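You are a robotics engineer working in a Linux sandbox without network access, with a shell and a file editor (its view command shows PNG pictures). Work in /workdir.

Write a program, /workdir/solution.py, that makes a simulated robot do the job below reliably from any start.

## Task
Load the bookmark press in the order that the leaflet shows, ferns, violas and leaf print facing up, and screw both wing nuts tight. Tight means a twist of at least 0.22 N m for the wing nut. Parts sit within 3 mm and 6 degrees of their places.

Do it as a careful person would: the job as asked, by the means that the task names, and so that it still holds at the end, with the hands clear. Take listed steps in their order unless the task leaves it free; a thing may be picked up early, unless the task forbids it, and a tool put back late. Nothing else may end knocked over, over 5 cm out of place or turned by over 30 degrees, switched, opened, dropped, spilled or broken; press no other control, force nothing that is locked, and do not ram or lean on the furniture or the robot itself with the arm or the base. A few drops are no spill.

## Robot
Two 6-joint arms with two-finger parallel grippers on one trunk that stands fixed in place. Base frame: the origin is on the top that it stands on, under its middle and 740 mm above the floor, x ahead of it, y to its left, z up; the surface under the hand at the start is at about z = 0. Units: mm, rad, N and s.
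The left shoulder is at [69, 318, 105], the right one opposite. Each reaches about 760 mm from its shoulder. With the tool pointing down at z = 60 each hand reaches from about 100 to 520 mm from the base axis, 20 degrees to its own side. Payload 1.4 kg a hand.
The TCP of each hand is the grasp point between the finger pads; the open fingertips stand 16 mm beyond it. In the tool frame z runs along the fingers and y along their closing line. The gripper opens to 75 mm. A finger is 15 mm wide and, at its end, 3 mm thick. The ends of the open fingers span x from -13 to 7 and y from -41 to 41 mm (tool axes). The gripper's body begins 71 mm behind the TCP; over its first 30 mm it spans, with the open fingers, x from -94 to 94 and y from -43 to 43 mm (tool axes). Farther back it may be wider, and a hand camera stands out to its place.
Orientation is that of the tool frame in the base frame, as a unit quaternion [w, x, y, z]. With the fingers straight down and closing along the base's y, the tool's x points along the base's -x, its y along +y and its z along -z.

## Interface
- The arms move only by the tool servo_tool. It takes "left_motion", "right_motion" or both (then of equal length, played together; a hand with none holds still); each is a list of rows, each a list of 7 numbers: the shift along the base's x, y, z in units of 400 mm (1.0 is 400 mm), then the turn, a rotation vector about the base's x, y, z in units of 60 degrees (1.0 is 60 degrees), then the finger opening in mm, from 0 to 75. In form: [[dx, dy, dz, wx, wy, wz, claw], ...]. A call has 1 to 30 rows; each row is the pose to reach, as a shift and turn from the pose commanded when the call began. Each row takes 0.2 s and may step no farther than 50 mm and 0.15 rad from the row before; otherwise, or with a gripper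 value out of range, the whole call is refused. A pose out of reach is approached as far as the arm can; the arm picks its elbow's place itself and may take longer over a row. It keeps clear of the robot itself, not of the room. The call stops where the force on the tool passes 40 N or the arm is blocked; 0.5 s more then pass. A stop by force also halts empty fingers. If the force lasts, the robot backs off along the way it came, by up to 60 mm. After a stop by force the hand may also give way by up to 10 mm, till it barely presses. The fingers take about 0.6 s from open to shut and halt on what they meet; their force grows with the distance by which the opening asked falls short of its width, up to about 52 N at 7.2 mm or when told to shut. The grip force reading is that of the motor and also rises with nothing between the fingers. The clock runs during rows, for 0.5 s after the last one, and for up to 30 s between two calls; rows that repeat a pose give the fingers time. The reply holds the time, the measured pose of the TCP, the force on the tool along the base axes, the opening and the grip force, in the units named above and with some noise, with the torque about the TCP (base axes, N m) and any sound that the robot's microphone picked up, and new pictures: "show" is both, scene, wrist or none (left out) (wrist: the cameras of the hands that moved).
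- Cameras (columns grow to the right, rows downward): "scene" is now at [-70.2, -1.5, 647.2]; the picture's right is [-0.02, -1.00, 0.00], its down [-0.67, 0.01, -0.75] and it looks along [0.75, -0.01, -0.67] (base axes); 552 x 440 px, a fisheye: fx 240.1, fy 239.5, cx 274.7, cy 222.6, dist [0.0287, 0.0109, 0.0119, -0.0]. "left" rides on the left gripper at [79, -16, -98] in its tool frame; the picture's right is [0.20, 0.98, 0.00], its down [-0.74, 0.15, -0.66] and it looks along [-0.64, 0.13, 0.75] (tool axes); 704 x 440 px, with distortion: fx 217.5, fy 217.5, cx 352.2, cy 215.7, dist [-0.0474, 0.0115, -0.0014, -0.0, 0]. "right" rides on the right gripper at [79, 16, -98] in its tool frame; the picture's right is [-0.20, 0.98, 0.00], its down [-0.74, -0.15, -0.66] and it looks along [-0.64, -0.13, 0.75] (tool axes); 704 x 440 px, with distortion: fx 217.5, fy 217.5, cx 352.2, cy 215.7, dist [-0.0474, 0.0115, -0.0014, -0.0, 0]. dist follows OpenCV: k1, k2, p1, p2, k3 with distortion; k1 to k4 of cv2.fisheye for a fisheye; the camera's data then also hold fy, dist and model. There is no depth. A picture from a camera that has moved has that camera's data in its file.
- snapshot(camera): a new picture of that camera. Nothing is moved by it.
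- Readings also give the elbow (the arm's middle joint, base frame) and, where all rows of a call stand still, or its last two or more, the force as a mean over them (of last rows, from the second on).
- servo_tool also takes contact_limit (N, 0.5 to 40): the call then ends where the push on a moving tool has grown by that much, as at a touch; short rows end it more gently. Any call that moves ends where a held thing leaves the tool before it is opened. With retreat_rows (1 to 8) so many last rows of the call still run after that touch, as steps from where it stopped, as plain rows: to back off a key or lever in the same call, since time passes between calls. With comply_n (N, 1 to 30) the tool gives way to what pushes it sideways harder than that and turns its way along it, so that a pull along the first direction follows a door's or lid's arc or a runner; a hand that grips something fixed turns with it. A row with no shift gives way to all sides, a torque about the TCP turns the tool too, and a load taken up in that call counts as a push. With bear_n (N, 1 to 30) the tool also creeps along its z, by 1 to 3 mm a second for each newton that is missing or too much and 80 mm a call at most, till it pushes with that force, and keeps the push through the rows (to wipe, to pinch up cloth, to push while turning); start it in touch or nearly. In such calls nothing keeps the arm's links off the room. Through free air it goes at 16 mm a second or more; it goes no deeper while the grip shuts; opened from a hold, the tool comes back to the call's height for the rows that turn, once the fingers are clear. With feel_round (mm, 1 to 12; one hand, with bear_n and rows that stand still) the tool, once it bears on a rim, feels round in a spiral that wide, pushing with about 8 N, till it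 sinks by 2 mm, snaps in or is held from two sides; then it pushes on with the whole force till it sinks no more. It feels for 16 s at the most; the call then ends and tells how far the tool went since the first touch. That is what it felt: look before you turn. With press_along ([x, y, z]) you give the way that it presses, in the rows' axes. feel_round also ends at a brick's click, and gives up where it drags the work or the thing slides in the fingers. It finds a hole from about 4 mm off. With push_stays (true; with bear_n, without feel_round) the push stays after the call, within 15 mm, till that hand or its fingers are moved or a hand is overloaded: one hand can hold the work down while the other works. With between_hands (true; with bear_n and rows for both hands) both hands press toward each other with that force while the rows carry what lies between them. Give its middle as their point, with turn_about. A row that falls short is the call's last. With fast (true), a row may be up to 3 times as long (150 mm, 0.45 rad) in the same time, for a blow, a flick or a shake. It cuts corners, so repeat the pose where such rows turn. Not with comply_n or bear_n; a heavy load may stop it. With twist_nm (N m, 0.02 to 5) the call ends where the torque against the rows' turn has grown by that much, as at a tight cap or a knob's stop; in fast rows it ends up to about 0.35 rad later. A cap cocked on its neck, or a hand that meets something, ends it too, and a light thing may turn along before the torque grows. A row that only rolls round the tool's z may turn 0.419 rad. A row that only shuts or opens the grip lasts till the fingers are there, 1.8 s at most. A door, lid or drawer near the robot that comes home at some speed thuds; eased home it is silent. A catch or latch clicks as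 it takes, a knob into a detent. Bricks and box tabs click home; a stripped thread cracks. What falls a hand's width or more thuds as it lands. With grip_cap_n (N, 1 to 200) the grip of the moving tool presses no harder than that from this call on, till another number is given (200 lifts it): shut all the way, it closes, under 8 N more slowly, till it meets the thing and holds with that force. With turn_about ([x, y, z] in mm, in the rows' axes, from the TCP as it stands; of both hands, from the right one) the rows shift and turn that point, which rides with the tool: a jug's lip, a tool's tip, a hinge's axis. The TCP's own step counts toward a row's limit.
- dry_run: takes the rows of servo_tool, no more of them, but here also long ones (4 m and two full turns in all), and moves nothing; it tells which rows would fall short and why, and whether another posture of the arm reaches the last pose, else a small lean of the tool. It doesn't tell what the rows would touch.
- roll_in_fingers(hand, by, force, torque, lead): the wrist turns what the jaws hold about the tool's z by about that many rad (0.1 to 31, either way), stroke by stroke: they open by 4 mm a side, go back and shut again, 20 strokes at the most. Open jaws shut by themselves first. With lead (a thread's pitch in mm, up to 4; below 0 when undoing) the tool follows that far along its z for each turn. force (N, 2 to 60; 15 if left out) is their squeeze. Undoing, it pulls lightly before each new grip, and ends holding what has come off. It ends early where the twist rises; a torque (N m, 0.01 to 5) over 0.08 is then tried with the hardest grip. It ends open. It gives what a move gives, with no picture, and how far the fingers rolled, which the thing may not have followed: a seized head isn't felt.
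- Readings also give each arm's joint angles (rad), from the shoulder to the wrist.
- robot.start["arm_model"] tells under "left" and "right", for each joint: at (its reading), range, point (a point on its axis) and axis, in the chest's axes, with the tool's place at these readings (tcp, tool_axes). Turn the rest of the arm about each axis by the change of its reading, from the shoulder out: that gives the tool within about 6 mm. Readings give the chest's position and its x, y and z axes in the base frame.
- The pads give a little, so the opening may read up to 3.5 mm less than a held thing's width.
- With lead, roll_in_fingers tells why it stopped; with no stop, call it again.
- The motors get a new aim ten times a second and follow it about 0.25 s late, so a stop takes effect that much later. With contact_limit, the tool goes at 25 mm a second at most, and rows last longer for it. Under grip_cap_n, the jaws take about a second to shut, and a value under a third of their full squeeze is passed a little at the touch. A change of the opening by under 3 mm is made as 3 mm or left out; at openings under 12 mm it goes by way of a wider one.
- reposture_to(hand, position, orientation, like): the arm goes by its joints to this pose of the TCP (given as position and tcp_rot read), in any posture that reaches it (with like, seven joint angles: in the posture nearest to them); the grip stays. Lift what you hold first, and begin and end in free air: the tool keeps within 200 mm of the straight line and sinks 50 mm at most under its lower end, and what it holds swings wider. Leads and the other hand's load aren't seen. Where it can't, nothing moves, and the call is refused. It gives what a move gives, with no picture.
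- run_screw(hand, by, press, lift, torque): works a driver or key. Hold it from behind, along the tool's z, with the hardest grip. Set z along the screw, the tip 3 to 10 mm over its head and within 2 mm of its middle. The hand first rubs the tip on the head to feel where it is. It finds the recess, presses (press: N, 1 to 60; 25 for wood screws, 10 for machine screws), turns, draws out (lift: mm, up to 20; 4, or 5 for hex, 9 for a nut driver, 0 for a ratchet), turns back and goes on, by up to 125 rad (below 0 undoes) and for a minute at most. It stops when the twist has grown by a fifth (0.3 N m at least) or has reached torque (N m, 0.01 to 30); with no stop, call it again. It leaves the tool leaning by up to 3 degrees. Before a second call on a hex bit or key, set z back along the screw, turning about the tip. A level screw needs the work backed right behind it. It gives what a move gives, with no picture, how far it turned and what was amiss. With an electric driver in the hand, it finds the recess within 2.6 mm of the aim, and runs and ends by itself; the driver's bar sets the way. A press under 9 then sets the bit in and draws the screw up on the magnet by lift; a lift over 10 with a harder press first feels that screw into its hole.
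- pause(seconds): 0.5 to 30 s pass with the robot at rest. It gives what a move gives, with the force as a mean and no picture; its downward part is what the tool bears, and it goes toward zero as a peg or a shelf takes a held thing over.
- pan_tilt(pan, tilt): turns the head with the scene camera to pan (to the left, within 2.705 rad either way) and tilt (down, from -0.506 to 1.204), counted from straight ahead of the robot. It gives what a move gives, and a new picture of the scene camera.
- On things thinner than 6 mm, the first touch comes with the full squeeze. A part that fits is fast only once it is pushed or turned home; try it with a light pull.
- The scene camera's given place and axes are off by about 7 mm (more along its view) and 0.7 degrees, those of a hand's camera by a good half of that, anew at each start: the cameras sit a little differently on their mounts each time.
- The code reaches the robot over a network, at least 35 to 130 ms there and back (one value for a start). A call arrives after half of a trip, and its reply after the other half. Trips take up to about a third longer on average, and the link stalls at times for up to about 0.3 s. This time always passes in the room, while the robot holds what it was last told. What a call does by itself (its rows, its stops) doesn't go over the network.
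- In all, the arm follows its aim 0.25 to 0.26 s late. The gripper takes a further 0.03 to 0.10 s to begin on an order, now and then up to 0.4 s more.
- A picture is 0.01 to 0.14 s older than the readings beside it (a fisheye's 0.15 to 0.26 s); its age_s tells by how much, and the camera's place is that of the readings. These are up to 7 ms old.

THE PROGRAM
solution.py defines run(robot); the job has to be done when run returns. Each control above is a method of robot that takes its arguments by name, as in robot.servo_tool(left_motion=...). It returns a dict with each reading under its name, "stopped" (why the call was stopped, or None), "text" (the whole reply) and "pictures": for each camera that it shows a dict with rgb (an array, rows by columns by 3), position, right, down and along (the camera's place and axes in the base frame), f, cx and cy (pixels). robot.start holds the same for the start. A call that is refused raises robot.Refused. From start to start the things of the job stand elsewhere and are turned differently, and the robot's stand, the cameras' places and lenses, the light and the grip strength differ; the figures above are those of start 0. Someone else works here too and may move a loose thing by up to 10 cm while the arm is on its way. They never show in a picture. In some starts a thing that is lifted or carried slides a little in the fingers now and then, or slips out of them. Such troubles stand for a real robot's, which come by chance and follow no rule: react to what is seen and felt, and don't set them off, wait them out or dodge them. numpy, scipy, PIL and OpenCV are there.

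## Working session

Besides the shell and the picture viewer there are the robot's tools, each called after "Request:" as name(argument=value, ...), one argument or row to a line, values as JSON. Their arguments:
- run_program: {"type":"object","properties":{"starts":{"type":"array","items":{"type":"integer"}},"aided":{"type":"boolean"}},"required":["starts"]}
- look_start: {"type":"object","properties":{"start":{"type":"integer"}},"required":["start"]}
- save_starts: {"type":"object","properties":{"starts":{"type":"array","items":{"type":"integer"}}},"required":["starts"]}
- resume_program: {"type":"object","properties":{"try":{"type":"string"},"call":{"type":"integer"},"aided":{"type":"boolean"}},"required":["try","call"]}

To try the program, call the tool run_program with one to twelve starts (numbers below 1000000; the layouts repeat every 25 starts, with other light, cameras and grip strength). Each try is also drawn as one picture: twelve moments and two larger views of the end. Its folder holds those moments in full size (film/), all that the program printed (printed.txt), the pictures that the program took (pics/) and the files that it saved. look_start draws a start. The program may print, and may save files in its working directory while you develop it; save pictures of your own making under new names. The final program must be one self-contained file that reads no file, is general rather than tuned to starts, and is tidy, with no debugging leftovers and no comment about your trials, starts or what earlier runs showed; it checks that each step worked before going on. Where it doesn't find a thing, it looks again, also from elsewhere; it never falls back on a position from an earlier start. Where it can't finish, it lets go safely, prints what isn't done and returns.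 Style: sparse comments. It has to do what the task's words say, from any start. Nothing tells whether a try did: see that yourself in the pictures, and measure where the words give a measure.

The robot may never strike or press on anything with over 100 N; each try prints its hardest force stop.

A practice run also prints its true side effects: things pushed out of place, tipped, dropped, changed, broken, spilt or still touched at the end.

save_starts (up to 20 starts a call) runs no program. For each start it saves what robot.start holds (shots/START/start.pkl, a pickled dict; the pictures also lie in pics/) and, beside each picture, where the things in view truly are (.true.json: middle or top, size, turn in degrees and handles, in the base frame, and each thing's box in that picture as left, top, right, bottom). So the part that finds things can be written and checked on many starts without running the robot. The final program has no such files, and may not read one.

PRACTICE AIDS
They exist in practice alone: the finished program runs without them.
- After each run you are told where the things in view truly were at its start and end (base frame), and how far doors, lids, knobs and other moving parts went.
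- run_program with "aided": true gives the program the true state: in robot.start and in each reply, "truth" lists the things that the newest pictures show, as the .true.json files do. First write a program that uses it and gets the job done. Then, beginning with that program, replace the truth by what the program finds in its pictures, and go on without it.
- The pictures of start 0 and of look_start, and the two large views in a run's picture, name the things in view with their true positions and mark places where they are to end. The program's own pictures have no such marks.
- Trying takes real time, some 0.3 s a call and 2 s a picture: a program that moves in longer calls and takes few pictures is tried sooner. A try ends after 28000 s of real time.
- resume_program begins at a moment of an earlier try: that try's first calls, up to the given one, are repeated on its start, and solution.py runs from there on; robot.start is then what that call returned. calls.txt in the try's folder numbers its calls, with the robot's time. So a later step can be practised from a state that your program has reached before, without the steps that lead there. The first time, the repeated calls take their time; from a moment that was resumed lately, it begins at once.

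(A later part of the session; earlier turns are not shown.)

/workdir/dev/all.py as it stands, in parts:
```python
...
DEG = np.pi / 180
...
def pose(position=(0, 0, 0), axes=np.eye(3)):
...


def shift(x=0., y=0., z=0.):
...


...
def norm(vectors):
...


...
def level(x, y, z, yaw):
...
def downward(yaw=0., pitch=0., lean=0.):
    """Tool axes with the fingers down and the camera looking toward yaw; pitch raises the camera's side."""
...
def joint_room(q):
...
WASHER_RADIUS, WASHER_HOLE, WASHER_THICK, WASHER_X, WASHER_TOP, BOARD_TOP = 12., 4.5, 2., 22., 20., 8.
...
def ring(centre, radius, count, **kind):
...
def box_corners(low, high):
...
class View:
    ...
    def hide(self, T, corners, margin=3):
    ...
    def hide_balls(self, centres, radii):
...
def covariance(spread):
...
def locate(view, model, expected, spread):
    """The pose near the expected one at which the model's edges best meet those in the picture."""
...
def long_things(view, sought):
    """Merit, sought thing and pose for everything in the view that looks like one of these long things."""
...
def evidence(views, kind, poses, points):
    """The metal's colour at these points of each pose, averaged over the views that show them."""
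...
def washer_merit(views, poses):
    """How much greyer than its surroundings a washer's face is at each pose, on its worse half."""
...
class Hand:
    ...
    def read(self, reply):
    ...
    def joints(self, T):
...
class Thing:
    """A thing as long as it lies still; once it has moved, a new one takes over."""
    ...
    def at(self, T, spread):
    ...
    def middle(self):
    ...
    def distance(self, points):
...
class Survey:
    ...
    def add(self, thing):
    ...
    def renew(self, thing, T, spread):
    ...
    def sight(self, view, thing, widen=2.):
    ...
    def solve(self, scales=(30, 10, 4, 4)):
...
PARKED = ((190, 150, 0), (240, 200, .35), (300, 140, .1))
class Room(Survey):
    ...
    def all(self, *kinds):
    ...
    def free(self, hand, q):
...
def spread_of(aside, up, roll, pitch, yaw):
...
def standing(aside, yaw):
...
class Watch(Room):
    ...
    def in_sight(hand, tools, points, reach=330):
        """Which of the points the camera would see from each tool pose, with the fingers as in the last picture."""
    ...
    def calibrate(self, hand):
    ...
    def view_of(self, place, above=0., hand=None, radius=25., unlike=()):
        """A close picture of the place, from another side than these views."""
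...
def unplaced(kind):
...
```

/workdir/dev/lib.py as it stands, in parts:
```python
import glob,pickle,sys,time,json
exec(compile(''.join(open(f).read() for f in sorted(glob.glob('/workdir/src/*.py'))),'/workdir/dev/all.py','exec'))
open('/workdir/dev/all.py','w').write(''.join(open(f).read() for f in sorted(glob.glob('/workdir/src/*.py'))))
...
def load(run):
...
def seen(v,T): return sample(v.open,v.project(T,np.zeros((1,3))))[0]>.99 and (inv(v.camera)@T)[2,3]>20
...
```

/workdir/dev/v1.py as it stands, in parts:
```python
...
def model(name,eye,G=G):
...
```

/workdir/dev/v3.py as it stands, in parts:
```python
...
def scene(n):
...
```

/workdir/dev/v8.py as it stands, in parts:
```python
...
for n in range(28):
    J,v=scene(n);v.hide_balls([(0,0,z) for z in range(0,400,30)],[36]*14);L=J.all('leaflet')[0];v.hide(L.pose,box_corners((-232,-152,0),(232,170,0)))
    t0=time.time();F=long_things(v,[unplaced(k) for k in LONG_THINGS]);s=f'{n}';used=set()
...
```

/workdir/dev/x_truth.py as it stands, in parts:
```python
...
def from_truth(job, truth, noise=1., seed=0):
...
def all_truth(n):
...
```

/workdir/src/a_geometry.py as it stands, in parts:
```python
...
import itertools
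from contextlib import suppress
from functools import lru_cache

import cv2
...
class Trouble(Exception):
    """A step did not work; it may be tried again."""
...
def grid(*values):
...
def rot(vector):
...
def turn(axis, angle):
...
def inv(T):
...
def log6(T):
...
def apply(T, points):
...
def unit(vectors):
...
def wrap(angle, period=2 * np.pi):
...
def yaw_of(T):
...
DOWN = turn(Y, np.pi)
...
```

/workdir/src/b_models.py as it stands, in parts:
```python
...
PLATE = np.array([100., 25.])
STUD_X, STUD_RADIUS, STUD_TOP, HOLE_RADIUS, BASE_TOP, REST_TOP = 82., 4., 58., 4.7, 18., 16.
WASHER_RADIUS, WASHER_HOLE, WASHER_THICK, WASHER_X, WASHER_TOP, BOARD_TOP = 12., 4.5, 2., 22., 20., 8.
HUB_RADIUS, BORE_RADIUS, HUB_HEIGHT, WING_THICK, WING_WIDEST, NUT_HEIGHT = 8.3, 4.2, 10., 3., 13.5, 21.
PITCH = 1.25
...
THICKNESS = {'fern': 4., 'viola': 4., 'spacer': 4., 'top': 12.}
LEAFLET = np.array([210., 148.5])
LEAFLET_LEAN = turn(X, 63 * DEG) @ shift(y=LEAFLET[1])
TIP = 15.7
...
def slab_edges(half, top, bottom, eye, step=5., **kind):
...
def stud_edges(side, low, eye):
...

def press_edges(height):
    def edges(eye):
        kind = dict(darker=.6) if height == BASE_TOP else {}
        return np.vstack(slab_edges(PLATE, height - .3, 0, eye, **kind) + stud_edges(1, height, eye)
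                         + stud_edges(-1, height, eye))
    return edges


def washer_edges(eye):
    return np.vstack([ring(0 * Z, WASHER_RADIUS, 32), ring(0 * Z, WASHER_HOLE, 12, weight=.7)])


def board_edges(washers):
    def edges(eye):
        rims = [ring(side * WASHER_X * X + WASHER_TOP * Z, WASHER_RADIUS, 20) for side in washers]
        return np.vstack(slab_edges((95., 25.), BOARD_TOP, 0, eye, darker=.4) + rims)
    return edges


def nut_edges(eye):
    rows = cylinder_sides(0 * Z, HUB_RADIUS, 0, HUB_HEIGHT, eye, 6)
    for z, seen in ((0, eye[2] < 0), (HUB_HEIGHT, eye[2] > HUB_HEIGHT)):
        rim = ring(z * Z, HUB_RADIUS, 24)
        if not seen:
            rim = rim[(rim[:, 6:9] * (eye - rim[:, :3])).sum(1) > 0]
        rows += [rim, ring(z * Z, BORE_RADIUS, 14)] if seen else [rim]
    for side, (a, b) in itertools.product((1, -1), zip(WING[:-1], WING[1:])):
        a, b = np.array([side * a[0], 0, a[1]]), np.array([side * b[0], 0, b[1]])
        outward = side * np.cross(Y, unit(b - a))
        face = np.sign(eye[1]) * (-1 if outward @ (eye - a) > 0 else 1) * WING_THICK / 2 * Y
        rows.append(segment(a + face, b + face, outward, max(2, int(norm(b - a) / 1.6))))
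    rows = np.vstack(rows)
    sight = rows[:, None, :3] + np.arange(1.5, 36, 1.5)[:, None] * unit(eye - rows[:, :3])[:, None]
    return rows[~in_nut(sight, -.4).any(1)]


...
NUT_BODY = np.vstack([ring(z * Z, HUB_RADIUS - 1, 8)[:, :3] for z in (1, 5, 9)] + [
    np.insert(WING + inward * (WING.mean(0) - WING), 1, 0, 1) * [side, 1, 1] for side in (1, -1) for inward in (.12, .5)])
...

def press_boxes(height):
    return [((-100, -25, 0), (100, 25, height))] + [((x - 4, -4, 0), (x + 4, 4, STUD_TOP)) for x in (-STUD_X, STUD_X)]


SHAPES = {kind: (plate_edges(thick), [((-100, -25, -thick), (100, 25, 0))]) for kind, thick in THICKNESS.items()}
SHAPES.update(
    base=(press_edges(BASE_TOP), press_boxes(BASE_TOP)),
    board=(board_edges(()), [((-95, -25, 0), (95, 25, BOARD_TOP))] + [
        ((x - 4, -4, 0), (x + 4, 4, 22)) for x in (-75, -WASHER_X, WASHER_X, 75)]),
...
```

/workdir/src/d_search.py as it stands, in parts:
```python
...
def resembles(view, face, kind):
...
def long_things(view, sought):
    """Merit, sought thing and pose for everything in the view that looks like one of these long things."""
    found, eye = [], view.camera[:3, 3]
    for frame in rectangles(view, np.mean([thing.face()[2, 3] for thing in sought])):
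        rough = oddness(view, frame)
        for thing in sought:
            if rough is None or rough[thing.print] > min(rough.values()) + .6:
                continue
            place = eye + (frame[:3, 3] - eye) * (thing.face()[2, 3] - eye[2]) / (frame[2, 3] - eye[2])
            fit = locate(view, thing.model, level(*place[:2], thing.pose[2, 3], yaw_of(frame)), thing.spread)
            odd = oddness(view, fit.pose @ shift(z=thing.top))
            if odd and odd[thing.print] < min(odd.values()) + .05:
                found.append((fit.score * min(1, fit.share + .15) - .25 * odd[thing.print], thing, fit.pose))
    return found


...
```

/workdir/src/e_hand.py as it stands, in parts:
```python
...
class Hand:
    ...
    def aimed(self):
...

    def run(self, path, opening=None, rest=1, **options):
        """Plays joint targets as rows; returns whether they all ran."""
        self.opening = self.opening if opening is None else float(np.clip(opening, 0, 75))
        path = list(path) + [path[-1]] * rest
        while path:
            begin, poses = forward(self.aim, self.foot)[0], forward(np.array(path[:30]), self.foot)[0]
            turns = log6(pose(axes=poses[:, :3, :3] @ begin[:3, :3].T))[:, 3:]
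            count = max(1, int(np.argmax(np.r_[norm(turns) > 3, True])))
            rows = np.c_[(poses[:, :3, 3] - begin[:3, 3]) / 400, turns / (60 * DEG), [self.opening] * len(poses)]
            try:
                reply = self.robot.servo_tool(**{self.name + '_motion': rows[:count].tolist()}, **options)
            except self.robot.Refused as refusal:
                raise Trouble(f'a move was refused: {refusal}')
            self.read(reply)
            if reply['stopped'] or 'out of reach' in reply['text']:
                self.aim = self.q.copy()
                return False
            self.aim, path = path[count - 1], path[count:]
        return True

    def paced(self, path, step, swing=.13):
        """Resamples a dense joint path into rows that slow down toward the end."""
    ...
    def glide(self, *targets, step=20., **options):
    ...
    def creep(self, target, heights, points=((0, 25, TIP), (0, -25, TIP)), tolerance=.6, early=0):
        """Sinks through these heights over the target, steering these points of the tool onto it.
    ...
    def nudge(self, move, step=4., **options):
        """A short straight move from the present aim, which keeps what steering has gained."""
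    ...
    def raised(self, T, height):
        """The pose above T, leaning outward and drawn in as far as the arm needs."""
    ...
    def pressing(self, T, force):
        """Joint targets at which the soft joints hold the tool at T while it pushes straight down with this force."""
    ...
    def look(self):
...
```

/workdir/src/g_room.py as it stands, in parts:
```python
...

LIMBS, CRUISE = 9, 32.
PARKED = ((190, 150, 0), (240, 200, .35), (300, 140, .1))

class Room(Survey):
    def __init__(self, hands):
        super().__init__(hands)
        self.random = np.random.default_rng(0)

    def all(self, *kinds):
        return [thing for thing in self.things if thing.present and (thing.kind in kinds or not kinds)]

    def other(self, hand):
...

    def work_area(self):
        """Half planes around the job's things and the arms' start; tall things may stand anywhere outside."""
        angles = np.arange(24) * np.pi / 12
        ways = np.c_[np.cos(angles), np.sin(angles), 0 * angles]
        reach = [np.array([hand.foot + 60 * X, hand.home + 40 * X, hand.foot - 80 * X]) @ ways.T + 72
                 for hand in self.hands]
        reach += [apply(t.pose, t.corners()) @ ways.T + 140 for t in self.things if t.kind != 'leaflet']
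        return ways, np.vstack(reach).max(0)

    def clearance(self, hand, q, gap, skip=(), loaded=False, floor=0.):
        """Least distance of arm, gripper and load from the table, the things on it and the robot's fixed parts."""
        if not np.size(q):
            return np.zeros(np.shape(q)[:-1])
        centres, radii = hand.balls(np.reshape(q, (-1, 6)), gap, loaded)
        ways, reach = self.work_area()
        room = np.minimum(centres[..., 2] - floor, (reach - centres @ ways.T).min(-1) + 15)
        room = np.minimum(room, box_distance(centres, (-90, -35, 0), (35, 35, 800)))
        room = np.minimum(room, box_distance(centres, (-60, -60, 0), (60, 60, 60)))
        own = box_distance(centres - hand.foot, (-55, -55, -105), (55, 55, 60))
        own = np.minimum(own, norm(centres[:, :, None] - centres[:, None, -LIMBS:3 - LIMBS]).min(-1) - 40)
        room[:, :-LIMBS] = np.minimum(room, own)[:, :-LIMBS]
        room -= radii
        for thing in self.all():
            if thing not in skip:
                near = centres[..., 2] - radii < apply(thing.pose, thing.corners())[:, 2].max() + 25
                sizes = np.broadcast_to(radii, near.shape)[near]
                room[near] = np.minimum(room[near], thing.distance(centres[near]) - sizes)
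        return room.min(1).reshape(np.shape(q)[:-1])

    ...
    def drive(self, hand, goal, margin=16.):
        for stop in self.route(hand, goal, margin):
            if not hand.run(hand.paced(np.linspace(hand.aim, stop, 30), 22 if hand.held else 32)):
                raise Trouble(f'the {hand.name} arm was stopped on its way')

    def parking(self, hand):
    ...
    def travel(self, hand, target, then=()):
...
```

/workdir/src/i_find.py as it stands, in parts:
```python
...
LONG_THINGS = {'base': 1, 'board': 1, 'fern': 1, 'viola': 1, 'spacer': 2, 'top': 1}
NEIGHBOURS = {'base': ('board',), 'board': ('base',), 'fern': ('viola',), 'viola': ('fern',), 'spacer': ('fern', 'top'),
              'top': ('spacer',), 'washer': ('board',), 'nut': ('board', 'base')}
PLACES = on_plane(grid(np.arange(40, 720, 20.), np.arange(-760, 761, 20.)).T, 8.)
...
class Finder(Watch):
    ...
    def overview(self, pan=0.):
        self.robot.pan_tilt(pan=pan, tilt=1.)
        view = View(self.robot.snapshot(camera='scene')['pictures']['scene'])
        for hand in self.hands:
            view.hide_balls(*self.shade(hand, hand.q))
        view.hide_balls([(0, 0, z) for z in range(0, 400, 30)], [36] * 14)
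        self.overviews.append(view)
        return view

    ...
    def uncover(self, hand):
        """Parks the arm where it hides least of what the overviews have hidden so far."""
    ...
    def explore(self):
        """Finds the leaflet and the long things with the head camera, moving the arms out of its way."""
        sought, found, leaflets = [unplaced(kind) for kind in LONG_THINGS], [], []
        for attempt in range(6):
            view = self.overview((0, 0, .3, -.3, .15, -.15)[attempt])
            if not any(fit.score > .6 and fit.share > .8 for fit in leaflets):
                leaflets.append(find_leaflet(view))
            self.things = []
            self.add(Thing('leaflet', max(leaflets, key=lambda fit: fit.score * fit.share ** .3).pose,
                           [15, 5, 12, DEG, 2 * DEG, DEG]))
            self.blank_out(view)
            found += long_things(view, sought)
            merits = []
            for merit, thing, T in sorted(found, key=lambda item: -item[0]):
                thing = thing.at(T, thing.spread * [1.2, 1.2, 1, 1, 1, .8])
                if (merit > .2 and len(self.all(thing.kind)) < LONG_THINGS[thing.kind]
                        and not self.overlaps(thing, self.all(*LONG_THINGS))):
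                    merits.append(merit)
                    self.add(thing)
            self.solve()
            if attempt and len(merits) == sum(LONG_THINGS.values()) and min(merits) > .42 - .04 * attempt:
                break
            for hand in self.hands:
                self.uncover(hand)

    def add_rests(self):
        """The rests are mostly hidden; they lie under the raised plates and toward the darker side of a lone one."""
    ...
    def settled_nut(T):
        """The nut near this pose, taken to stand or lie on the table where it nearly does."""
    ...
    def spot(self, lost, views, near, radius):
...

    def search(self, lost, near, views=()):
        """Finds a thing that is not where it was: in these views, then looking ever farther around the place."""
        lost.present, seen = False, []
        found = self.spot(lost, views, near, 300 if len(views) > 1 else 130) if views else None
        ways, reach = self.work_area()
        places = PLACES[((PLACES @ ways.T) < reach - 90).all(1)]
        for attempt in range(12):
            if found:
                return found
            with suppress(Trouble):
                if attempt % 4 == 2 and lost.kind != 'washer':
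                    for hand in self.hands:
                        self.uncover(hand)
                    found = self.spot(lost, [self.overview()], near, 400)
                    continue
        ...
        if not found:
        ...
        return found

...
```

View /workdir/a.png

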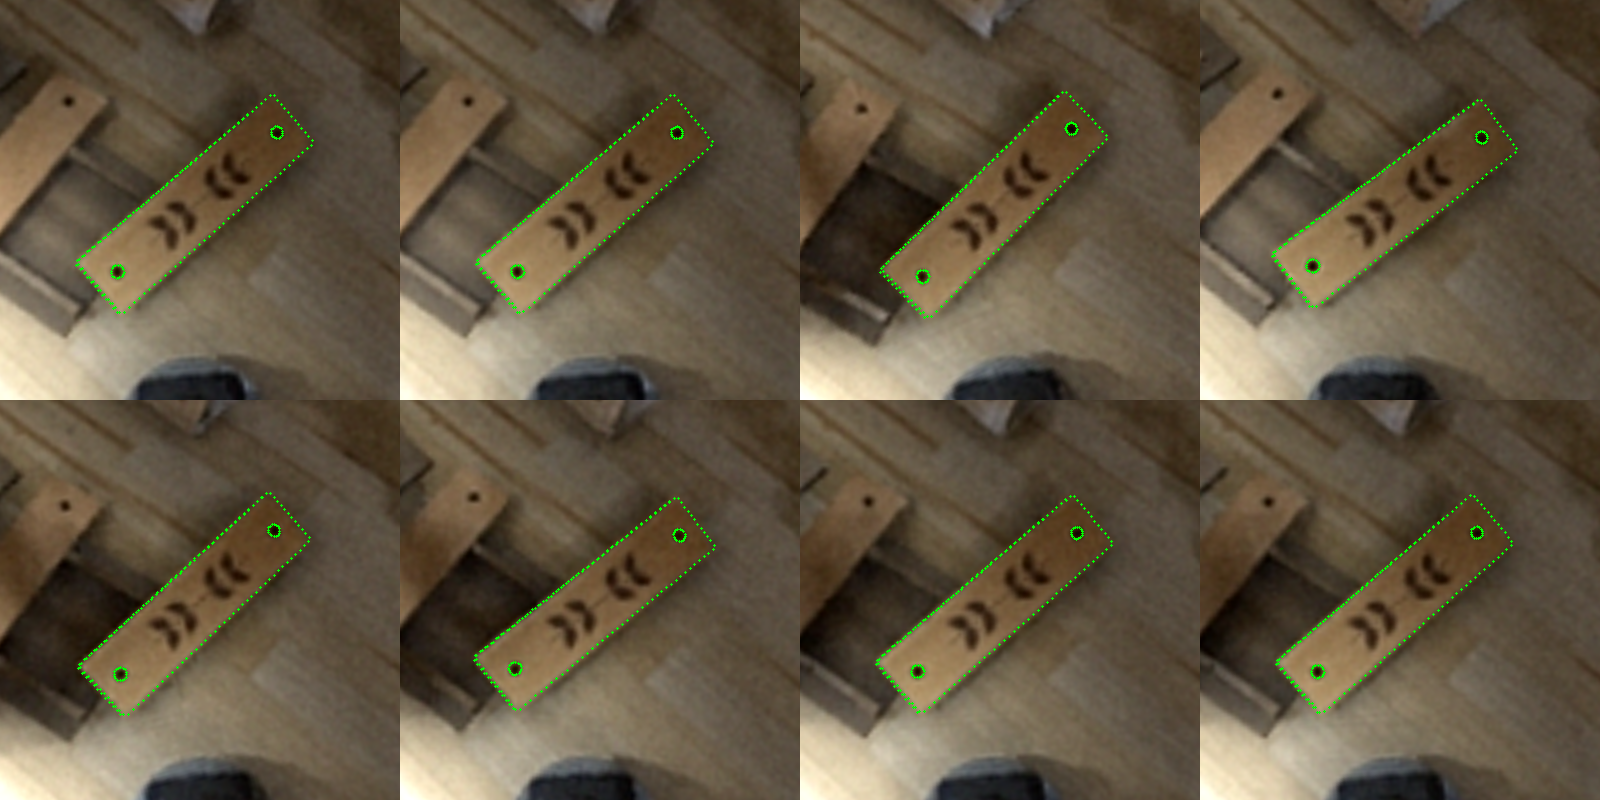

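```bash
cd /workdir && sed -i 's/view.hide_balls(\[(0, 0, z) for z in range(0, 400, 30)\], \[36\] \* 14)/view.hide_balls([(0, 0, 10), (-60, 0, 10)], [58, 58])/' src/i_find.py && cd dev && sed -i 's/v.hide_balls(\[(0,0,z) for z in range(0,400,30)\],\[36\]\*14)/v.hide_balls([(0,0,10),(-60,0,10)],[58,58])/' v8.py && python3 v8.py
cat > w2.py <<'EOF'
from lib import *
exec(open('x_truth.py').read())
class R: pass
r=R();r.start=pickle.load(open('../shots/10/start.pkl','rb'));J=Finder(r)
from_truth(J,[t for t in all_truth(10) if t['centre'][1]>-400],0)
h=J.hands[1]
heading, (out, up, tilt) = np.arange(-90, 91, 15)[:, None] * DEG, np.transpose(PARKED)
spots = h.joints(level(*h.foot[:2], 0, heading) @ shift(out, 0, up) @ downward(0, -tilt))
print(joint_room(spots).T);print(J.free(h,spots).T)
EOF
python3 w2.py
```

```text
0 ba55 fe59 sp59 vi62 sp30 to77 | false bo56 fe21* bo56 to39* fe21*
1 ba63 fe49 sp62 vi82 toMISS(1.0) bo66 | false bo22 sp23 ba23*
2 ba61 fe87 vi84 sp43 bo57 | false bo26 bo21 vi33*
3 ba62 sp71 vi56 to72 bo53 | false vi34* bo29 bo28 to27 bo26 vi28* vi34* sp20
4 ba67 fe82 sp59 vi85 sp56 bo67 | false bo32
5 ba64 sp65 vi63 to70 bo55 | false bo22 sp21 bo40 bo22 bo34 bo24 vi25* bo25
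6 ba46 sp56 to53 bo48 | false bo35* bo30 to26 bo24
7 ba60 sp78 to67 bo59 | false sp23 sp26 bo23 bo22 to21 bo28 sp21 sp25 sp25
8 ba57 fe75 sp25 vi79 sp48 bo37 | false bo23* sp33 bo41 bo41 fe42* vi31* bo33
9 ba68 fe34 sp61 vi70 to60 bo63 | false bo32 bo29 sp27 bo23 bo23 bo32
10 ba42 fe79 sp47 vi77 sp61 bo39 | false ba21* bo26 bo35* bo30 sp24
11 ba49 fe55 sp49 vi62 spMISS(1.0) to75 bo59 | false to51*
12 ba49 sp73 vi18 to71 bo48 | false to29* to21* bo20 to29* bo21
13 ba61 sp68 vi27 to80 bo52 | false to46* to46* bo29 bo24 bo24 sp21 sp20 bo36* to47* bo37* bo24 bo24*
14 ba47 fe84 sp38 vi81 sp67 bo47 | false bo27 bo21 bo28
15 ba51 fe59 sp60 vi53 sp37 to74 bo55 | false sp37 bo20 bo32
16 ba59 fe49 sp56 vi57 spMISS(1.0) to66 | false bo56 bo29 to28* fe23* fe23* bo56 vi24* bo24 to24
17 ba59 fe59 sp54 vi59 spMISS(1.0) to79 bo51 | false bo45 bo45 bo31 bo45 bo36 to29 to35 bo29 bo40
18 ba56 fe50 sp63 vi61 spMISS(1.0) to64 | false bo63 bo21 to21* bo23 bo21 bo39 bo26 sp21
19 ba41 sp68 vi58 to78 bo59 | false bo49 bo49 bo41 vi24* bo37 vi23* bo44 vi24* bo34* bo37 bo20 bo22 bo25
20 ba54 sp72 vi35 to57 bo42 | false bo32 bo34* ba28* ba28* bo20
21 ba65 fe77 sp58 vi82 spMISS(0.7) to23 bo50 | false fe26* sp20
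22 ba66 fe78 sp53 vi80 sp33 to51 bo53 | false bo28 bo21 bo22 sp27
23 ba66 fe60 sp50 vi65 spMISS(1.0) to82 bo65 | false bo30 to41* bo29 sp32 to31 bo28 to47* fe28* ba26* vi26* fe28* bo25
24 ba54 sp74 vi22 to60 bo55 | false sp27 bo24 bo39 bo25 bo21 bo26 bo23 bo33* sp27
25 ba55 fe65 sp63 vi70 sp32 to83 | false bo58 bo20 fe32* fe38* bo58 to38* fe22* bo22 to25 bo22 sp21
26 ba55 fe70 sp65 vi75 toMISS(1.0) bo60 | false ba26* bo25 bo40 ba26*
27 ba57 fe84 vi86 sp49 bo58 | false bo23 bo23 bo21 bo21 bo22 vi34* vi34 bo21
4.331758975982666
[[0.11 0.11 0.11 0.11 0.11 0.11 0.11 0.11 0.11 0.11 0.11 0.11 0.11]
 [0.24 0.24 0.24 0.24 0.24 0.24 0.24 0.24 0.24 0.24 0.24 0.24 0.24]
 [0.23 0.23 0.23 0.23 0.23 0.23 0.23 0.23 0.23 0.23 0.23 0.23 0.23]]
[[-153.09 -117.55  -67.44  -10.97   29.01   29.01   29.01   29.01   29.01   29.01   29.01   16.4   -34.  ]
 [-166.47 -128.46  -77.94  -17.73   50.5    59.56   49.84   41.48   35.08   31.05   29.67   16.1   -40.2 ]
 [-240.5  -188.91 -117.91  -37.82   42.67   76.8    76.8    76.8    76.8    76.8    76.8    27.45  -51.7 ]]
```

```bash
cd /workdir/dev && cat > w3.py <<'EOF'
from v3 import *
for n in range(28):
    J,v=scene(n);v.hide_balls([(0,0,10),(-60,0,10)],[58,58]);L=J.all('leaflet')[0];v.hide(L.pose,box_corners((-232,-152,0),(232,170,0)))
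    F=long_things(v,[unplaced('board')]);W=J.all('washer','board');s=''
    for m,t,T in sorted(F,key=lambda f:-f[0])[:5]:
        if m<.2: continue
        d=min([norm(T[:2,3]-w.pose[:2,3]) for w in W] or [999]);P=T@shift(np.array([-22,22,-55,55,0]),0,WASHER_TOP)
        e=evidence([v],'washer',P,np.vstack([ring(0*Z,7,8)[:,:3]])).mean(1)
        s+=f' {"T" if d<35 else "f"}{m*100:.0f}({washer_merit([v],P[:2]).mean():.2f},{e[:2].mean()-e[2:4].mean():.2f})'
    print(n,s)
EOF
python3 w3.py
```

```text
0  T56(0.16,0.32) T56(0.16,0.32)
1  T66(0.08,0.25) T66(0.08,0.25) f22(-0.22,-0.19)
2  T57(0.12,0.26) f38(-0.05,-0.12) f26(0.02,0.04) f26(0.02,0.04) f21(-0.01,0.02)
3  T53(0.29,0.55) f29(-0.04,0.12) f29(-0.09,-0.10) f25(-0.04,-0.26)
4  T67(0.13,0.31) f31(-0.05,0.24) f31(-0.02,0.01) f26(0.03,0.01)
5  T55(0.06,0.18) f37(-0.12,-0.14) f34(-0.06,0.06) f25(-0.05,-0.10) f22(-0.16,-0.04)
6  T48(0.21,0.34) f34(-0.02,0.09) f30(-0.05,-0.07) T24(-0.05,-0.23) f24(-0.15,-0.27)
7  T59(0.01,0.13) T59(0.02,0.13) T52(-0.06,-0.01) f28(-0.01,0.04) f25(0.02,-0.12)
8  f41(-0.06,-0.10) f41(-0.07,-0.13) T36(0.53,0.70) T36(0.59,0.72) f33(-0.18,-0.23)
9  T63(0.18,0.33) T63(0.18,0.33) f32(-0.01,0.22) f32(-0.01,0.23) f32(-0.02,0.18)
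10  T39(-0.09,0.05) T38(-0.09,0.04) T36(-0.06,0.16) f26(-0.03,0.08)
11  T59(0.12,0.30) T59(0.12,0.29) T58(0.11,0.29)
12  T48(0.14,0.28) T33(-0.08,-0.10) f27(-0.03,0.08) f21(-0.07,0.19) f20(-0.07,0.15)
13  T52(0.27,0.41) T51(0.25,0.41) T37(0.09,0.12) f29(-0.01,-0.02) f26(-0.01,-0.17)
14  T47(0.03,0.07) f28(-0.01,0.23) f28(-0.05,-0.06) f21(0.01,0.03)
15  T55(0.31,0.51) f32(0.02,0.08) f20(-0.05,-0.05)
16  T56(0.15,0.34) T56(0.14,0.33) f29(-0.00,0.10) f29(-0.01,0.04) f24(-0.23,-0.21)
17  T51(0.18,0.36) f45(-0.00,0.00) f45(-0.00,0.01) f36(-0.00,-0.03) f36(-0.00,-0.03)
18  T63(0.18,0.36) f26(-0.01,-0.03) f23(0.00,0.01) f21(-0.02,0.04) f21(-0.00,0.01)
19  T59(0.30,0.51) T59(0.29,0.50) f49(-0.03,0.01) f49(-0.02,0.01) f45(-0.02,-0.01)
20  T41(0.08,0.22) T41(0.07,0.21) T41(0.08,0.23) T40(0.08,0.23) T34(-0.04,-0.02)
21  T50(0.12,0.15)
22  T53(0.17,0.28) T51(0.16,0.31) f28(-0.01,-0.04) f22(0.03,0.02) f21(-0.07,-0.12)
23  T65(0.25,0.41) f30(-0.01,0.04) f30(-0.01,0.04) f29(-0.01,0.03) f28(-0.28,-0.08)
24  T55(0.16,0.32) T54(0.15,0.32) T54(0.15,0.31) f39(-0.03,-0.03) f26(-0.25,-0.15)
25  T58(0.20,0.37) T58(0.20,0.37) f23(-0.23,-0.18) f22(-0.23,-0.07) f21(-0.26,-0.08)
26  T60(0.22,0.40) T45(-0.12,-0.14) f21(-0.01,-0.09)
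27  T57(0.19,0.39) f23(-0.01,0.00) f23(-0.01,0.00) f22(0.02,0.04) f21(-0.01,0.03)
```

```bash
cd /workdir && python3 - <<'EOF'
def edit(p,*pairs):
    p='/workdir/src/'+p;s=open(p).read()
    for a,b in zip(pairs[::2],pairs[1::2]):
        assert s.count(a)==1,(p,a,s.count(a))
        s=s.replace(a,b)
    open(p,'w').write(s)
open('/workdir/dev/ed.py','w').write('''def edit(p,*pairs):
    p='/workdir/src/'+p if '/' not in p else p;s=open(p).read()
    for a,b in zip(pairs[::2],pairs[1::2]):
        assert s.count(a)==1,(p,a,s.count(a))
        s=s.replace(a,b)
    open(p,'w').write(s)
def cut(p,a,b,new=''):
    p='/workdir/src/'+p if '/' not in p else p;s=open(p).read();assert s.count(a)==1,(a,s.count(a));i=s.index(a);j=s.index(b,i) if b else len(s)
    open(p,'w').write(s[:i]+new+s[j:])
''')
exec(open('/workdir/dev/ed.py').read())
edit('a_geometry.py',"from contextlib import suppress\nfrom functools import lru_cache\n","from collections import namedtuple\nfrom contextlib import suppress\nfrom functools import lru_cache, partial\n")
cut('b_models.py','def press_edges(height):','def washer_edges','''def press_edges(height, nuts=()):
    def edges(eye):
        studs = [rows for side in (1, -1) if side not in nuts for rows in stud_edges(side, height, eye)]
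        return np.vstack(slab_edges(PLATE, height - .3, 0, eye, darker=.6 * (height == BASE_TOP)) + studs)
    return edges


''')
cut('b_models.py','def press_boxes(height):','SHAPES = {','''def press_boxes(height, nuts=()):
    studs = [((x - 4, -4, 0), (x + 4, 4, STUD_TOP)) for x in (-STUD_X, STUD_X)]
    return [((-100, -25, 0), (100, 25, height))] + studs + [
        ((side * STUD_X - 20, -20, height), (side * STUD_X + 20, 20, STUD_TOP + NUT_HEIGHT)) for side in nuts]


''')
cut('b_models.py','def board_edges(washers):','def nut_edges','''def board_edges(eye):
    return np.vstack(slab_edges((95., 25.), BOARD_TOP, 0, eye, darker=.4))


''')
edit('b_models.py','board_edges(())','board_edges')
edit('d_search.py','''                found.append((fit.score * min(1, fit.share + .15) - .25 * odd[thing.print], thing, fit.pose))
''','''                merit = fit.score * min(1, fit.share + .15) - .25 * odd[thing.print]
                if thing.kind == 'board':
                    merit += np.clip(washer_merit([view], fit.pose @ WASHER_SEATS).mean() - .08, -.15, .15)
                found.append((merit, thing, fit.pose))
''')
edit('b_models.py',"LEAFLET = np","WASHER_SEATS = shift((-WASHER_X, WASHER_X), 0, WASHER_TOP)\nLEAFLET = np")
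edit('e_hand.py','''    def run(self, path, opening=None, rest=1, **options):
        """Plays joint targets as rows; returns whether they all ran."""''','''    def run(self, path, opening=None, rest=1, may_stop=False, **options):
        """Plays joint targets as rows; returns whether they all ran."""''','''                self.aim = self.q.copy()
                return False
''','''                self.aim = self.q.copy()
                if may_stop:
                    return False
                raise Trouble(f"the {self.name} arm was stopped: {reply['stopped'] or 'out of reach'}")
''')
cut('g_room.py','    def work_area(self):','    def clearance','''    def admit(self, thing):
        """Widens the work area, outside which tall things may stand anywhere, to take in one of the job's things."""
        self.extent = np.maximum(self.extent, (apply(thing.pose, thing.corners()) @ COMPASS.T).max(0) + BORDER)
        return thing

    def inside(self, points):
        return (self.extent - points @ COMPASS.T).min(-1)

''')
edit('g_room.py','LIMBS, CRUISE = 9, 32.\n','LIMBS, CRUISE, BORDER = 9, 32., 140.\nCOMPASS = ring(0 * Z, 1, 24)[:, :3]\n',
'''        self.random = np.random.default_rng(0)
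''','''        self.random = np.random.default_rng(0)
        known = np.vstack([(hand.foot + 60 * X, hand.home + 40 * X, hand.foot - 80 * X) for hand in hands])
        self.extent = (known @ COMPASS.T).max(0) + 72
''','''        ways, reach = self.work_area()
        room = np.minimum(centres[..., 2] - floor, (reach - centres @ ways.T).min(-1) + 15)
''','''        room = np.minimum(centres[..., 2] - floor, self.inside(centres) + 15)
''','''            if not hand.run(hand.paced(np.linspace(hand.aim, stop, 30), 22 if hand.held else 32)):
                raise Trouble(f'the {hand.name} arm was stopped on its way')
''','''            hand.run(hand.paced(np.linspace(hand.aim, stop, 30), 22 if hand.held else 32))
''')
edit('i_find.py','''                    merits.append(merit)
                    self.add(thing)
''','''                    merits.append(merit)
                    self.add(self.admit(thing) if merit > .45 else thing)
''')
cut('i_find.py','    def search(self, lost',None,'''    def search(self, lost, anchors, views=()):
        """Finds a thing whose place is not known: in these views, then looking ever farther around the anchors."""
        lost.present, seen, middle = False, [], np.mean(anchors, 0)
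        found = self.spot(lost, views, middle, 300 if len(views) > 2 else 130) if views else None
        places = PLACES[self.inside(PLACES) > BORDER - 50]
        for attempt in range(12):
            if found:
                break
            with suppress(Trouble):
                if attempt % 4 == 2 and lost.kind != 'washer':
                    for hand in self.hands:
                        self.uncover(hand)
                    found = self.spot(lost, [self.overview()], middle, 400)
                    continue
                fresh = np.min([norm(places - place) for place in seen] + [np.full(len(places), 150)], 0)
                seen.append(places[np.argmax(3 * fresh - cdist(places, anchors).min(1))])
                found = self.spot(lost, [self.view_of(seen[-1], 50., radius=90.)], seen[-1], 160)
        if not found:
            raise Trouble(f'a {lost.kind} cannot be found')
        return self.admit(found)

    def recognise(self, view, thing):
        """The thing as this close view shows it, or None if it is not there."""
        if thing.kind == 'nut':
            return thing if evidence([view], 'nut', thing.pose[None], NUT_BODY).mean() > .45 else None
        if thing.kind == 'washer':
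            return thing if thing in view.sightings and washer_merit([view], thing.pose[None])[0] > .05 else None
        near = view.fits.get(thing)
        spread = np.maximum(np.sqrt(np.diag(covariance(thing.spread))), spread_of(8, 0, 0, 0, 4))
        wide = locate(view, thing.model, thing.pose, spread)
        if (wide.score > max(.5, near.score + .07 if near else 0) and wide.share > .3
                and resembles(view, wide.pose @ shift(z=thing.top), thing.print)):
            view.sightings.pop(thing, None)
            thing = self.renew(thing, wide.pose, spread)
            view.things.append(thing)
            view.fits[thing] = self.sight(view, thing)
            self.solve()
        return thing if thing in view.sightings and view.astray[thing] < 10 else None

    def confirm(self, view, thing):
        """The thing as this view or one from another side shows it; it is searched for if it has gone."""
        views, place = [view], thing.middle()
        for second in (False, True):
            if second:
                views.append(self.view_of(place, place[2], radius=70. if thing.print else 25., unlike=views))
            found = self.recognise(views[-1], thing)
            if found:
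                return self.admit(found)
            thing = self.things[-1] if not thing.present else thing
            views[-1].sightings.pop(thing, None)
        return self.search(thing, [place], views)

    def gather(self, kind, views=()):
        """Searches till as many loose things of this kind are known as there are."""
        while len(self.all(kind)) < self.loose[kind]:
            gone = [thing for thing in self.things if thing.kind == kind and not thing.present][-1:]
            anchors = gone + self.all(*NEIGHBOURS[kind]) or self.all()
            self.search(gone[0] if gone else unplaced(kind), [thing.middle() for thing in anchors], views)

    def take_stock(self):
        if not self.views:
            self.explore()
        self.calibrate(min(self.hands, key=lambda hand: sum(norm(t.middle() - hand.foot) for t in self.all())))
        for thing in self.all(*LONG_THINGS):
            if sum(thing in view.sightings for view in self.views) > 1:
                self.admit(thing)
            elif not self.recognise(self.view_of(thing.middle(), 15., radius=70.), thing):
                thing.present = False
        for kind in LONG_THINGS:
            self.gather(kind)
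        self.gather('nut', self.overviews + self.views)
        self.add_rests()
        for seat in self.all('board')[0].pose @ WASHER_SEATS:
            washer = self.add(Thing('washer', seat, standing(1.5, .1)))
            for view in self.views:
                view.things.append(washer)
                self.sight(view, washer)
        self.solve()
''')
EOF
cat > src/j_carry.py <<'EOF'


# ---------------------------------------------------------------- carrying

Grip = namedtuple('Grip', 'opening force width')
GRIPS = dict.fromkeys(('fern', 'viola', 'spacer'), Grip(63, 10, 49.6))
GRIPS.update(top=Grip(63, 25, 49.6), base=Grip(63, 35, 49.6), washer=Grip(36, 12, 22.8), nut=Grip(54, 18, 38.6))

# Poses to put a thing in, their costs, the heights above them that it passes, the tool's greatest tilt, and the hands.
Goals = namedtuple('Goals', 'poses costs heights tilt hands')
Plan = namedtuple('Plan', 'cost hand thing tool goal')


def wing_grip(tilt=0., end=0., depth=6.5):
    return shift(z=WING_WIDEST) @ turn(X, tilt) @ turn(Z, end + np.pi / 2) @ DOWN @ shift(z=depth - TIP)


def grips(kind):
    """Tool poses in a thing's frame at which it can be gripped, and how awkward each is."""
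    if kind == 'nut':
        end, tilt, roll, less = grid((0, np.pi), np.arange(-175, 181, 5) * DEG, (0, -.2, .2), (0, 1.2))
        depth = np.where(abs(tilt) < .1, 6.5, 4.5) - less
        return turn(Z, roll) @ wing_grip(tilt, end, depth), 15 * abs(roll) + less
    if kind == 'washer':
        yaw, pitch, depth = grid(np.arange(24) * 15 * DEG, np.arange(-32, 33, 8) * DEG, (5, 3, 1.6, .8))
        tips, costs = turn(Z, yaw) @ shift(z=-depth) @ downward(0, pitch), abs(pitch) / (8 * DEG) + 5 - depth
    elif kind == 'base':
        end, offset, pitch = grid((0, np.pi), (0, 12), np.arange(-16, 17, 4) * DEG)
        tips, costs = turn(Z, end) @ shift(-offset, 0, 7) @ downward(0, pitch), abs(pitch) / (6 * DEG) + offset / 12
    else:
        end, offset, pitch, lean, less = grid((0, np.pi), (-20, 0, 14, 28, 48, 72), np.arange(-24, 25, 6) * DEG,
                                              np.arange(-12, 13, 3) * DEG, (0, 2, 3.7))
        thin = THICKNESS[kind] < 5
        depth = np.where(lean, 5.3, 6.5 if thin else 8) + 25 * abs(np.sin(lean)) - less
        tips = turn(Z, end) @ shift(-offset, 0, -depth) @ downward(0, pitch, lean)
        costs = abs(pitch) / (12 * DEG) + abs(lean) / (3 * DEG) + abs(offset - 20) / (30 if thin else 15) + 1.5 * less
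    return tips @ shift(z=-TIP), costs


def tilt_of(tools):
    return np.arccos(np.clip(-tools[..., 2, 2], -1, 1))


def strain(hand, tools, heights, least=.03):
    """How hard it is for the arm to hold these poses at these heights above them; infinite if it cannot."""
    room = np.min([joint_room(hand.joints(shift(z=height) @ tools)) for height in heights], 0)
    costs = 12 * np.maximum(.2 - room, 0) + norm(tools[..., :2, 3] - hand.foot[:2]) / 200 + tilt_of(tools)
    return np.where(room > least, costs, np.inf)


def settled(thing, T):
    """The thing as it comes to rest when it is let go in this pose on the table."""
    if thing.kind != 'nut':
        return thing.at(T, standing(3, 3 if thing.print else .1))
    nut = Finder.settled_nut(level(*T[:2, 3], 0, yaw_of(T)) if T[2, 2] > .8 else T)
    return nut.at(nut.pose, covariance(nut.spread) * 2.5)


class Carrier(Finder):
    def roomy(self, hand, tools, heights, opening, skip):
        q = hand.joints(np.array([shift(z=height) @ tools for height in heights]))
        return self.clearance(hand, q, opening, skip, floor=-2.2).min(0) > 2.5

    def placings(self, hand, thing, tools, costs, goals, slack=0.):
        """Plans that put a thing held by one of these grips at one of the goals, the cheapest first."""
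        ends = goals.poses[:, None] @ tools
        goal, tool = np.nonzero(tilt_of(ends) < goals.tilt + slack)
        if not len(goal):
            return
        ends = ends[goal, tool]
        totals = costs[tool] + goals.costs[goal] + strain(hand, ends, goals.heights, .005 if slack else .03)
        order, used = np.argsort(totals)[:min(600, np.isfinite(totals).sum())], set()
        skip = [*self.all('base')] if goals.poses[0, 2, 3] > 40 else []
        for begin in range(0, len(order), 60):
            batch = order[begin:begin + 60]
            clear = self.roomy(hand, shift(z=10 * slack) @ ends[batch], goals.heights, GRIPS[thing.kind].opening,
                               skip + [thing] + self.all(thing.kind) * (not thing.present and thing.kind == 'base'))
            for k in batch[clear]:
                if goal[k] not in used:
                    used.add(goal[k])
                    yield Plan(totals[k], hand, thing, tools[tool[k]], goals.poses[goal[k]])

    def plans(self, thing, goals, count=1):
        """The cheapest ways to take the thing and put it at one of the goals."""
        found, (tools, costs) = [], grips(thing.kind)
        upright = tilt_of(thing.pose @ tools) < 50 * DEG
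        tools, costs = tools[upright], costs[upright]
        for hand in goals.hands:
            totals = costs + strain(hand, thing.pose @ tools, (0, 14)) + .5 * (not hand.calibrated)
            usable = np.argsort(totals)[:min(900, np.isfinite(totals).sum())]
            usable = usable[self.roomy(hand, thing.pose @ tools[usable], (0, 14), GRIPS[thing.kind].opening, [thing])]
            usable = usable[::len(usable) * len(goals.poses) // 60000 + 1]
            found += itertools.islice(self.placings(hand, thing, tools[usable], totals[usable], goals), count)
        return sorted(found, key=lambda plan: plan.cost)

    def elbow_room(self, thing, poses):
        """Distance of the thing in these poses from all other things, the robot's feet and the area's border."""
        balls = thing.balls()
        points = apply(poses, balls[:, :3])
        room = [other.distance(points * [1, 1, .2]) for other in self.all() if other is not thing]
        room += [norm(points[..., :2] - foot[:2]) - 75 for foot in (0 * Z, *(hand.foot for hand in self.hands))]
        return (np.min(room + [self.inside(points) - BORDER + 30], 0) - balls[:, 3]).min(-1)

    def table_goals(self, thing, upright=False):
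        """Random free places on the table; a nut rights itself if it is let go leaning a little."""
        x, y, yaw, lean = self.random.uniform((100, -600, -np.pi, -25 * DEG), (560, 600, np.pi, 25 * DEG), (6000, 4)).T
        poses, costs = level(x, y, 0, yaw), 0 * x
        if upright:
            poses, costs = shift(z=HUB_RADIUS * abs(np.sin(lean)) + .3) @ poses @ turn(X, lean), abs(lean) / (8 * DEG)
        elif thing.kind == 'nut':
            poses = shift(z=HUB_RADIUS + .3) @ poses @ turn(X, np.sign(lean) * np.pi / 2) @ shift(z=-HUB_HEIGHT / 2)
        else:
            poses = shift(z=.3 - thing.corners()[:, 2].min()) @ poses
        room = self.elbow_room(thing, poses)
        costs = costs + np.maximum(40 - room, 0) / 10 + norm(poses[:, :3, 3] - self.all('base')[0].middle()) / 300
        good = np.flatnonzero(room > 14)[:700]
        return Goals(poses[good], costs[good], (0, 14), 48 * DEG, self.hands)

    def detour(self, thing, goals, stages=2):
        """A plan that sets the thing down where it can be taken on to the goals, after so many stages at most."""
        thing.present, was = False, thing.present
        try:
            for upright in (True, False) if thing.kind == 'nut' and stages > 1 else (thing.kind == 'nut',):
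                for plan in self.plans(thing, self.table_goals(thing, upright), 10):
                    moved = settled(thing, plan.goal)
                    if self.plans(moved, goals) if upright or thing.kind != 'nut' else self.detour(moved, goals, 1):
                        return plan
        finally:
            thing.present = was

    def pick_up(self, plan):
        """Takes the thing, unless a last look shows that it lies too far from where it was planned."""
        hand, thing, grip = plan.hand, plan.thing, GRIPS[plan.thing.kind]
        self.calibrate(hand)
        hand.opening, planned = grip.opening + 6, thing.pose @ plan.tool
        self.travel(hand, hand.raised(planned, 45), [planned])
        view = self.look(hand)
        thing = self.confirm(view, thing)
        target = thing.pose @ plan.tool
        if view is not hand.last_view:
            self.travel(hand, hand.raised(planned, 45), [planned])
        if norm(log6(inv(planned) @ target) * [1, 1, 1, 30, 30, 30]) > 6:
            return False
        hand.opening = grip.opening
        hand.creep(target, (14, 9, 5, 2, 0))
        hand.grip(0, grip_cap_n=grip.force)
        if abs(hand.gap - grip.width) > 3.5:
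            self.renew(thing, thing.pose, np.sqrt(np.diag(covariance(thing.spread))) + standing(3, 3))
            raise Trouble(f'the fingers missed the {thing.kind}')
        hand.held, hand.grasp, thing.present = thing, inv(hand.tool()) @ thing.pose, False
        hand.glide(shift(z=14) @ target, hand.raised(target, 45), step=12.)
        self.inspect(hand)
        return True

    def inspect(self, hand):
        view = self.look(hand)
        if abs(hand.gap - GRIPS[hand.held.kind].width) > 4:
            raise Trouble(f'the {hand.held.kind} has slipped')
        return view

    def goal_for(self, hand, goals):
        """The best goal for the thing as it now lies in the fingers."""
        for plan in self.placings(hand, hand.held, inv(hand.grasp)[None], np.zeros(1), goals, 8 * DEG):
            return plan.goal
        raise Trouble(f'the {hand.held.kind} lies awkwardly in the fingers')

    def let_go(self, hand):
        hand.grip(GRIPS[hand.held.kind].opening + 2)
        hand.held = None
        hand.glide(shift(z=20) @ hand.aimed(), hand.raised(hand.aimed(), 45))

    def set_down(self, hand, goal):
        thing = hand.held
        self.travel(hand, hand.raised(goal @ inv(hand.grasp), 45), [goal @ inv(hand.grasp)])
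        self.inspect(hand)
        hand.creep(goal @ inv(hand.grasp), (12, 6, 2.5, 0))
        thing = self.add(settled(thing, goal))
        self.let_go(hand)
        return self.confirm(self.look(hand), thing)

    def lay_aside(self, hand, near=None):
        """Sets the held thing down on the table, if it can be at the given pose or near it."""
        uprights = (True, False) if near is None else (near[2, 2] > .8,)
        for upright in uprights if hand.held.kind == 'nut' else (False,):
            goals = self.table_goals(hand.held, upright)
            if near is not None:
                poses = np.concatenate([near[None], goals.poses])
                goals = goals._replace(poses=poses, costs=np.r_[-2, goals.costs] + norm(poses - near)[:, :3].sum(1) / 50)
            for plan in self.placings(hand, hand.held, inv(hand.grasp)[None], np.zeros(1), goals, 2 * DEG):
                return self.set_down(hand, plan.goal)
        raise Trouble(f'there is no place for the {hand.held.kind}')

    def drags(self, thing):
        """Hand, first tool pose and stroke of ways to draw the thing nearer with shut fingers, the best first."""
        level_frame = level(*thing.middle()[:2], 0, yaw_of(thing.pose))
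        heading, yaw, lean, back, length = grid(np.arange(4) * 90 * DEG, np.arange(12) * 30 * DEG,
                                                np.arange(0, 43, 6) * DEG, (6, 10, 15), (45, 75))
        ways = (level_frame @ turn(Z, heading))[:, :3, 0]
        corners = apply(thing.pose, thing.corners())
        behind = (ways @ (thing.middle() - corners).T).max(1) + back
        tips = (thing.middle() - behind[:, None] * ways) * [1, 1, 0] + max(thing.middle()[2] - 5, 2) * Z
        strokes = (length + back)[:, None] * ways
        points = apply(thing.pose, thing.balls()[:, :3]) + .7 * strokes[:, None]
        blocked = np.min([other.distance(points).min(1) for other in self.all() if other is not thing], 0) < 1
        found = []
        for hand in self.hands:
            out = unit((thing.middle() - hand.foot) * [1, 1, 0])
            tools = pose(tips, rot(np.outer(lean, np.cross(out, Z)))) @ downward(yaw) @ shift(z=-TIP)
            costs = (strain(hand, tools, (0, 14)) + strain(hand, pose(strokes) @ tools, (0,)) + strokes @ out / 8
                     + 2 * lean + back / 5 + np.where(blocked | (strokes @ out > -20), np.inf, 0))
            best = np.argsort(costs)[:min(300, np.isfinite(costs).sum())]
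            best = best[self.roomy(hand, tools[best], (0, 8), 2, ())]
            for share in (.5, 1):
                best = best[self.roomy(hand, pose(share * strokes[best]) @ tools[best], (0,), 2, [thing])]
            found += [(costs[k], hand, inv(thing.pose) @ tools[k], strokes[k], length[k]) for k in best[:1]]
        return sorted(found, key=lambda drag: drag[0])

    def drag(self, thing):
        for _, hand, tool, stroke, length in self.drags(thing):
            self.calibrate(hand)
            hand.opening, planned = 40., thing.pose @ tool
            self.travel(hand, hand.raised(planned, 45), [planned])
            view = self.look(hand)
            thing = self.confirm(view, thing)
            if view is hand.last_view and norm((thing.pose @ tool - planned)[:3, 3]) < 6:
                hand.grip(0, grip_cap_n=10)
                hand.creep(thing.pose @ tool, (14, 9, 5, 2, 0), [(0, 0, TIP)])
                spread = np.maximum(np.sqrt(np.diag(covariance(thing.spread))), standing(8, 8))
                thing = self.renew(thing, pose(length * unit(stroke)) @ thing.pose, spread)
                hand.nudge(stroke, 6.)
                hand.glide(pose(8 * Z - 4 * unit(stroke)) @ hand.aimed(), hand.raised(hand.aimed(), 45))
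                hand.grip(60)
            return True
        return False

    def fetch(self, kind, goals):
        """Takes a thing in a hand that can put it at one of the goals, by way of the table if need be."""
        for _ in range(9):
            self.gather(kind)
            things = self.all(kind)
            direct = sorted((plan for thing in things for plan in self.plans(thing, goals())), key=lambda p: p.cost)
            if direct:
                if self.pick_up(direct[0]):
                    return direct[0].hand
                continue
            detours = sorted(filter(None, (self.detour(thing, goals()) for thing in things)), key=lambda p: p.cost)
            if detours:
                if self.pick_up(detours[0]):
                    self.lay_aside(detours[0].hand, detours[0].goal)
            elif not any(self.drag(thing) for thing in things):
                break
        raise Trouble(f'the {kind} cannot be taken')
EOF
cat > src/k_press.py <<'EOF'


# ---------------------------------------------------------------- loading the press

LAYERS = ('fern', 'spacer', 'viola', 'spacer', 'top')
APPROACH = (7, 5.3, 3.8, 2.7, 2, 1.6, 1.3, 1, .8, .6)
SWEEP = 200 * DEG
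TIGHT = .44


def holes_of(kind):
    """The middles of a thing's holes on its underside."""
    if kind in THICKNESS:
        return np.array([(-STUD_X, 0, -THICKNESS[kind]), (STUD_X, 0, -THICKNESS[kind])])
    return np.array([(0, 0, -WASHER_THICK if kind == 'washer' else 0.)])


class Press(Carrier):
    def __init__(self, robot):
        super().__init__(robot)
        self.nuts, self.origin = {}, None

    @property
    def base(self):
        self.gather('base')
        return self.all('base')[0]

    def touched(self, layer=None):
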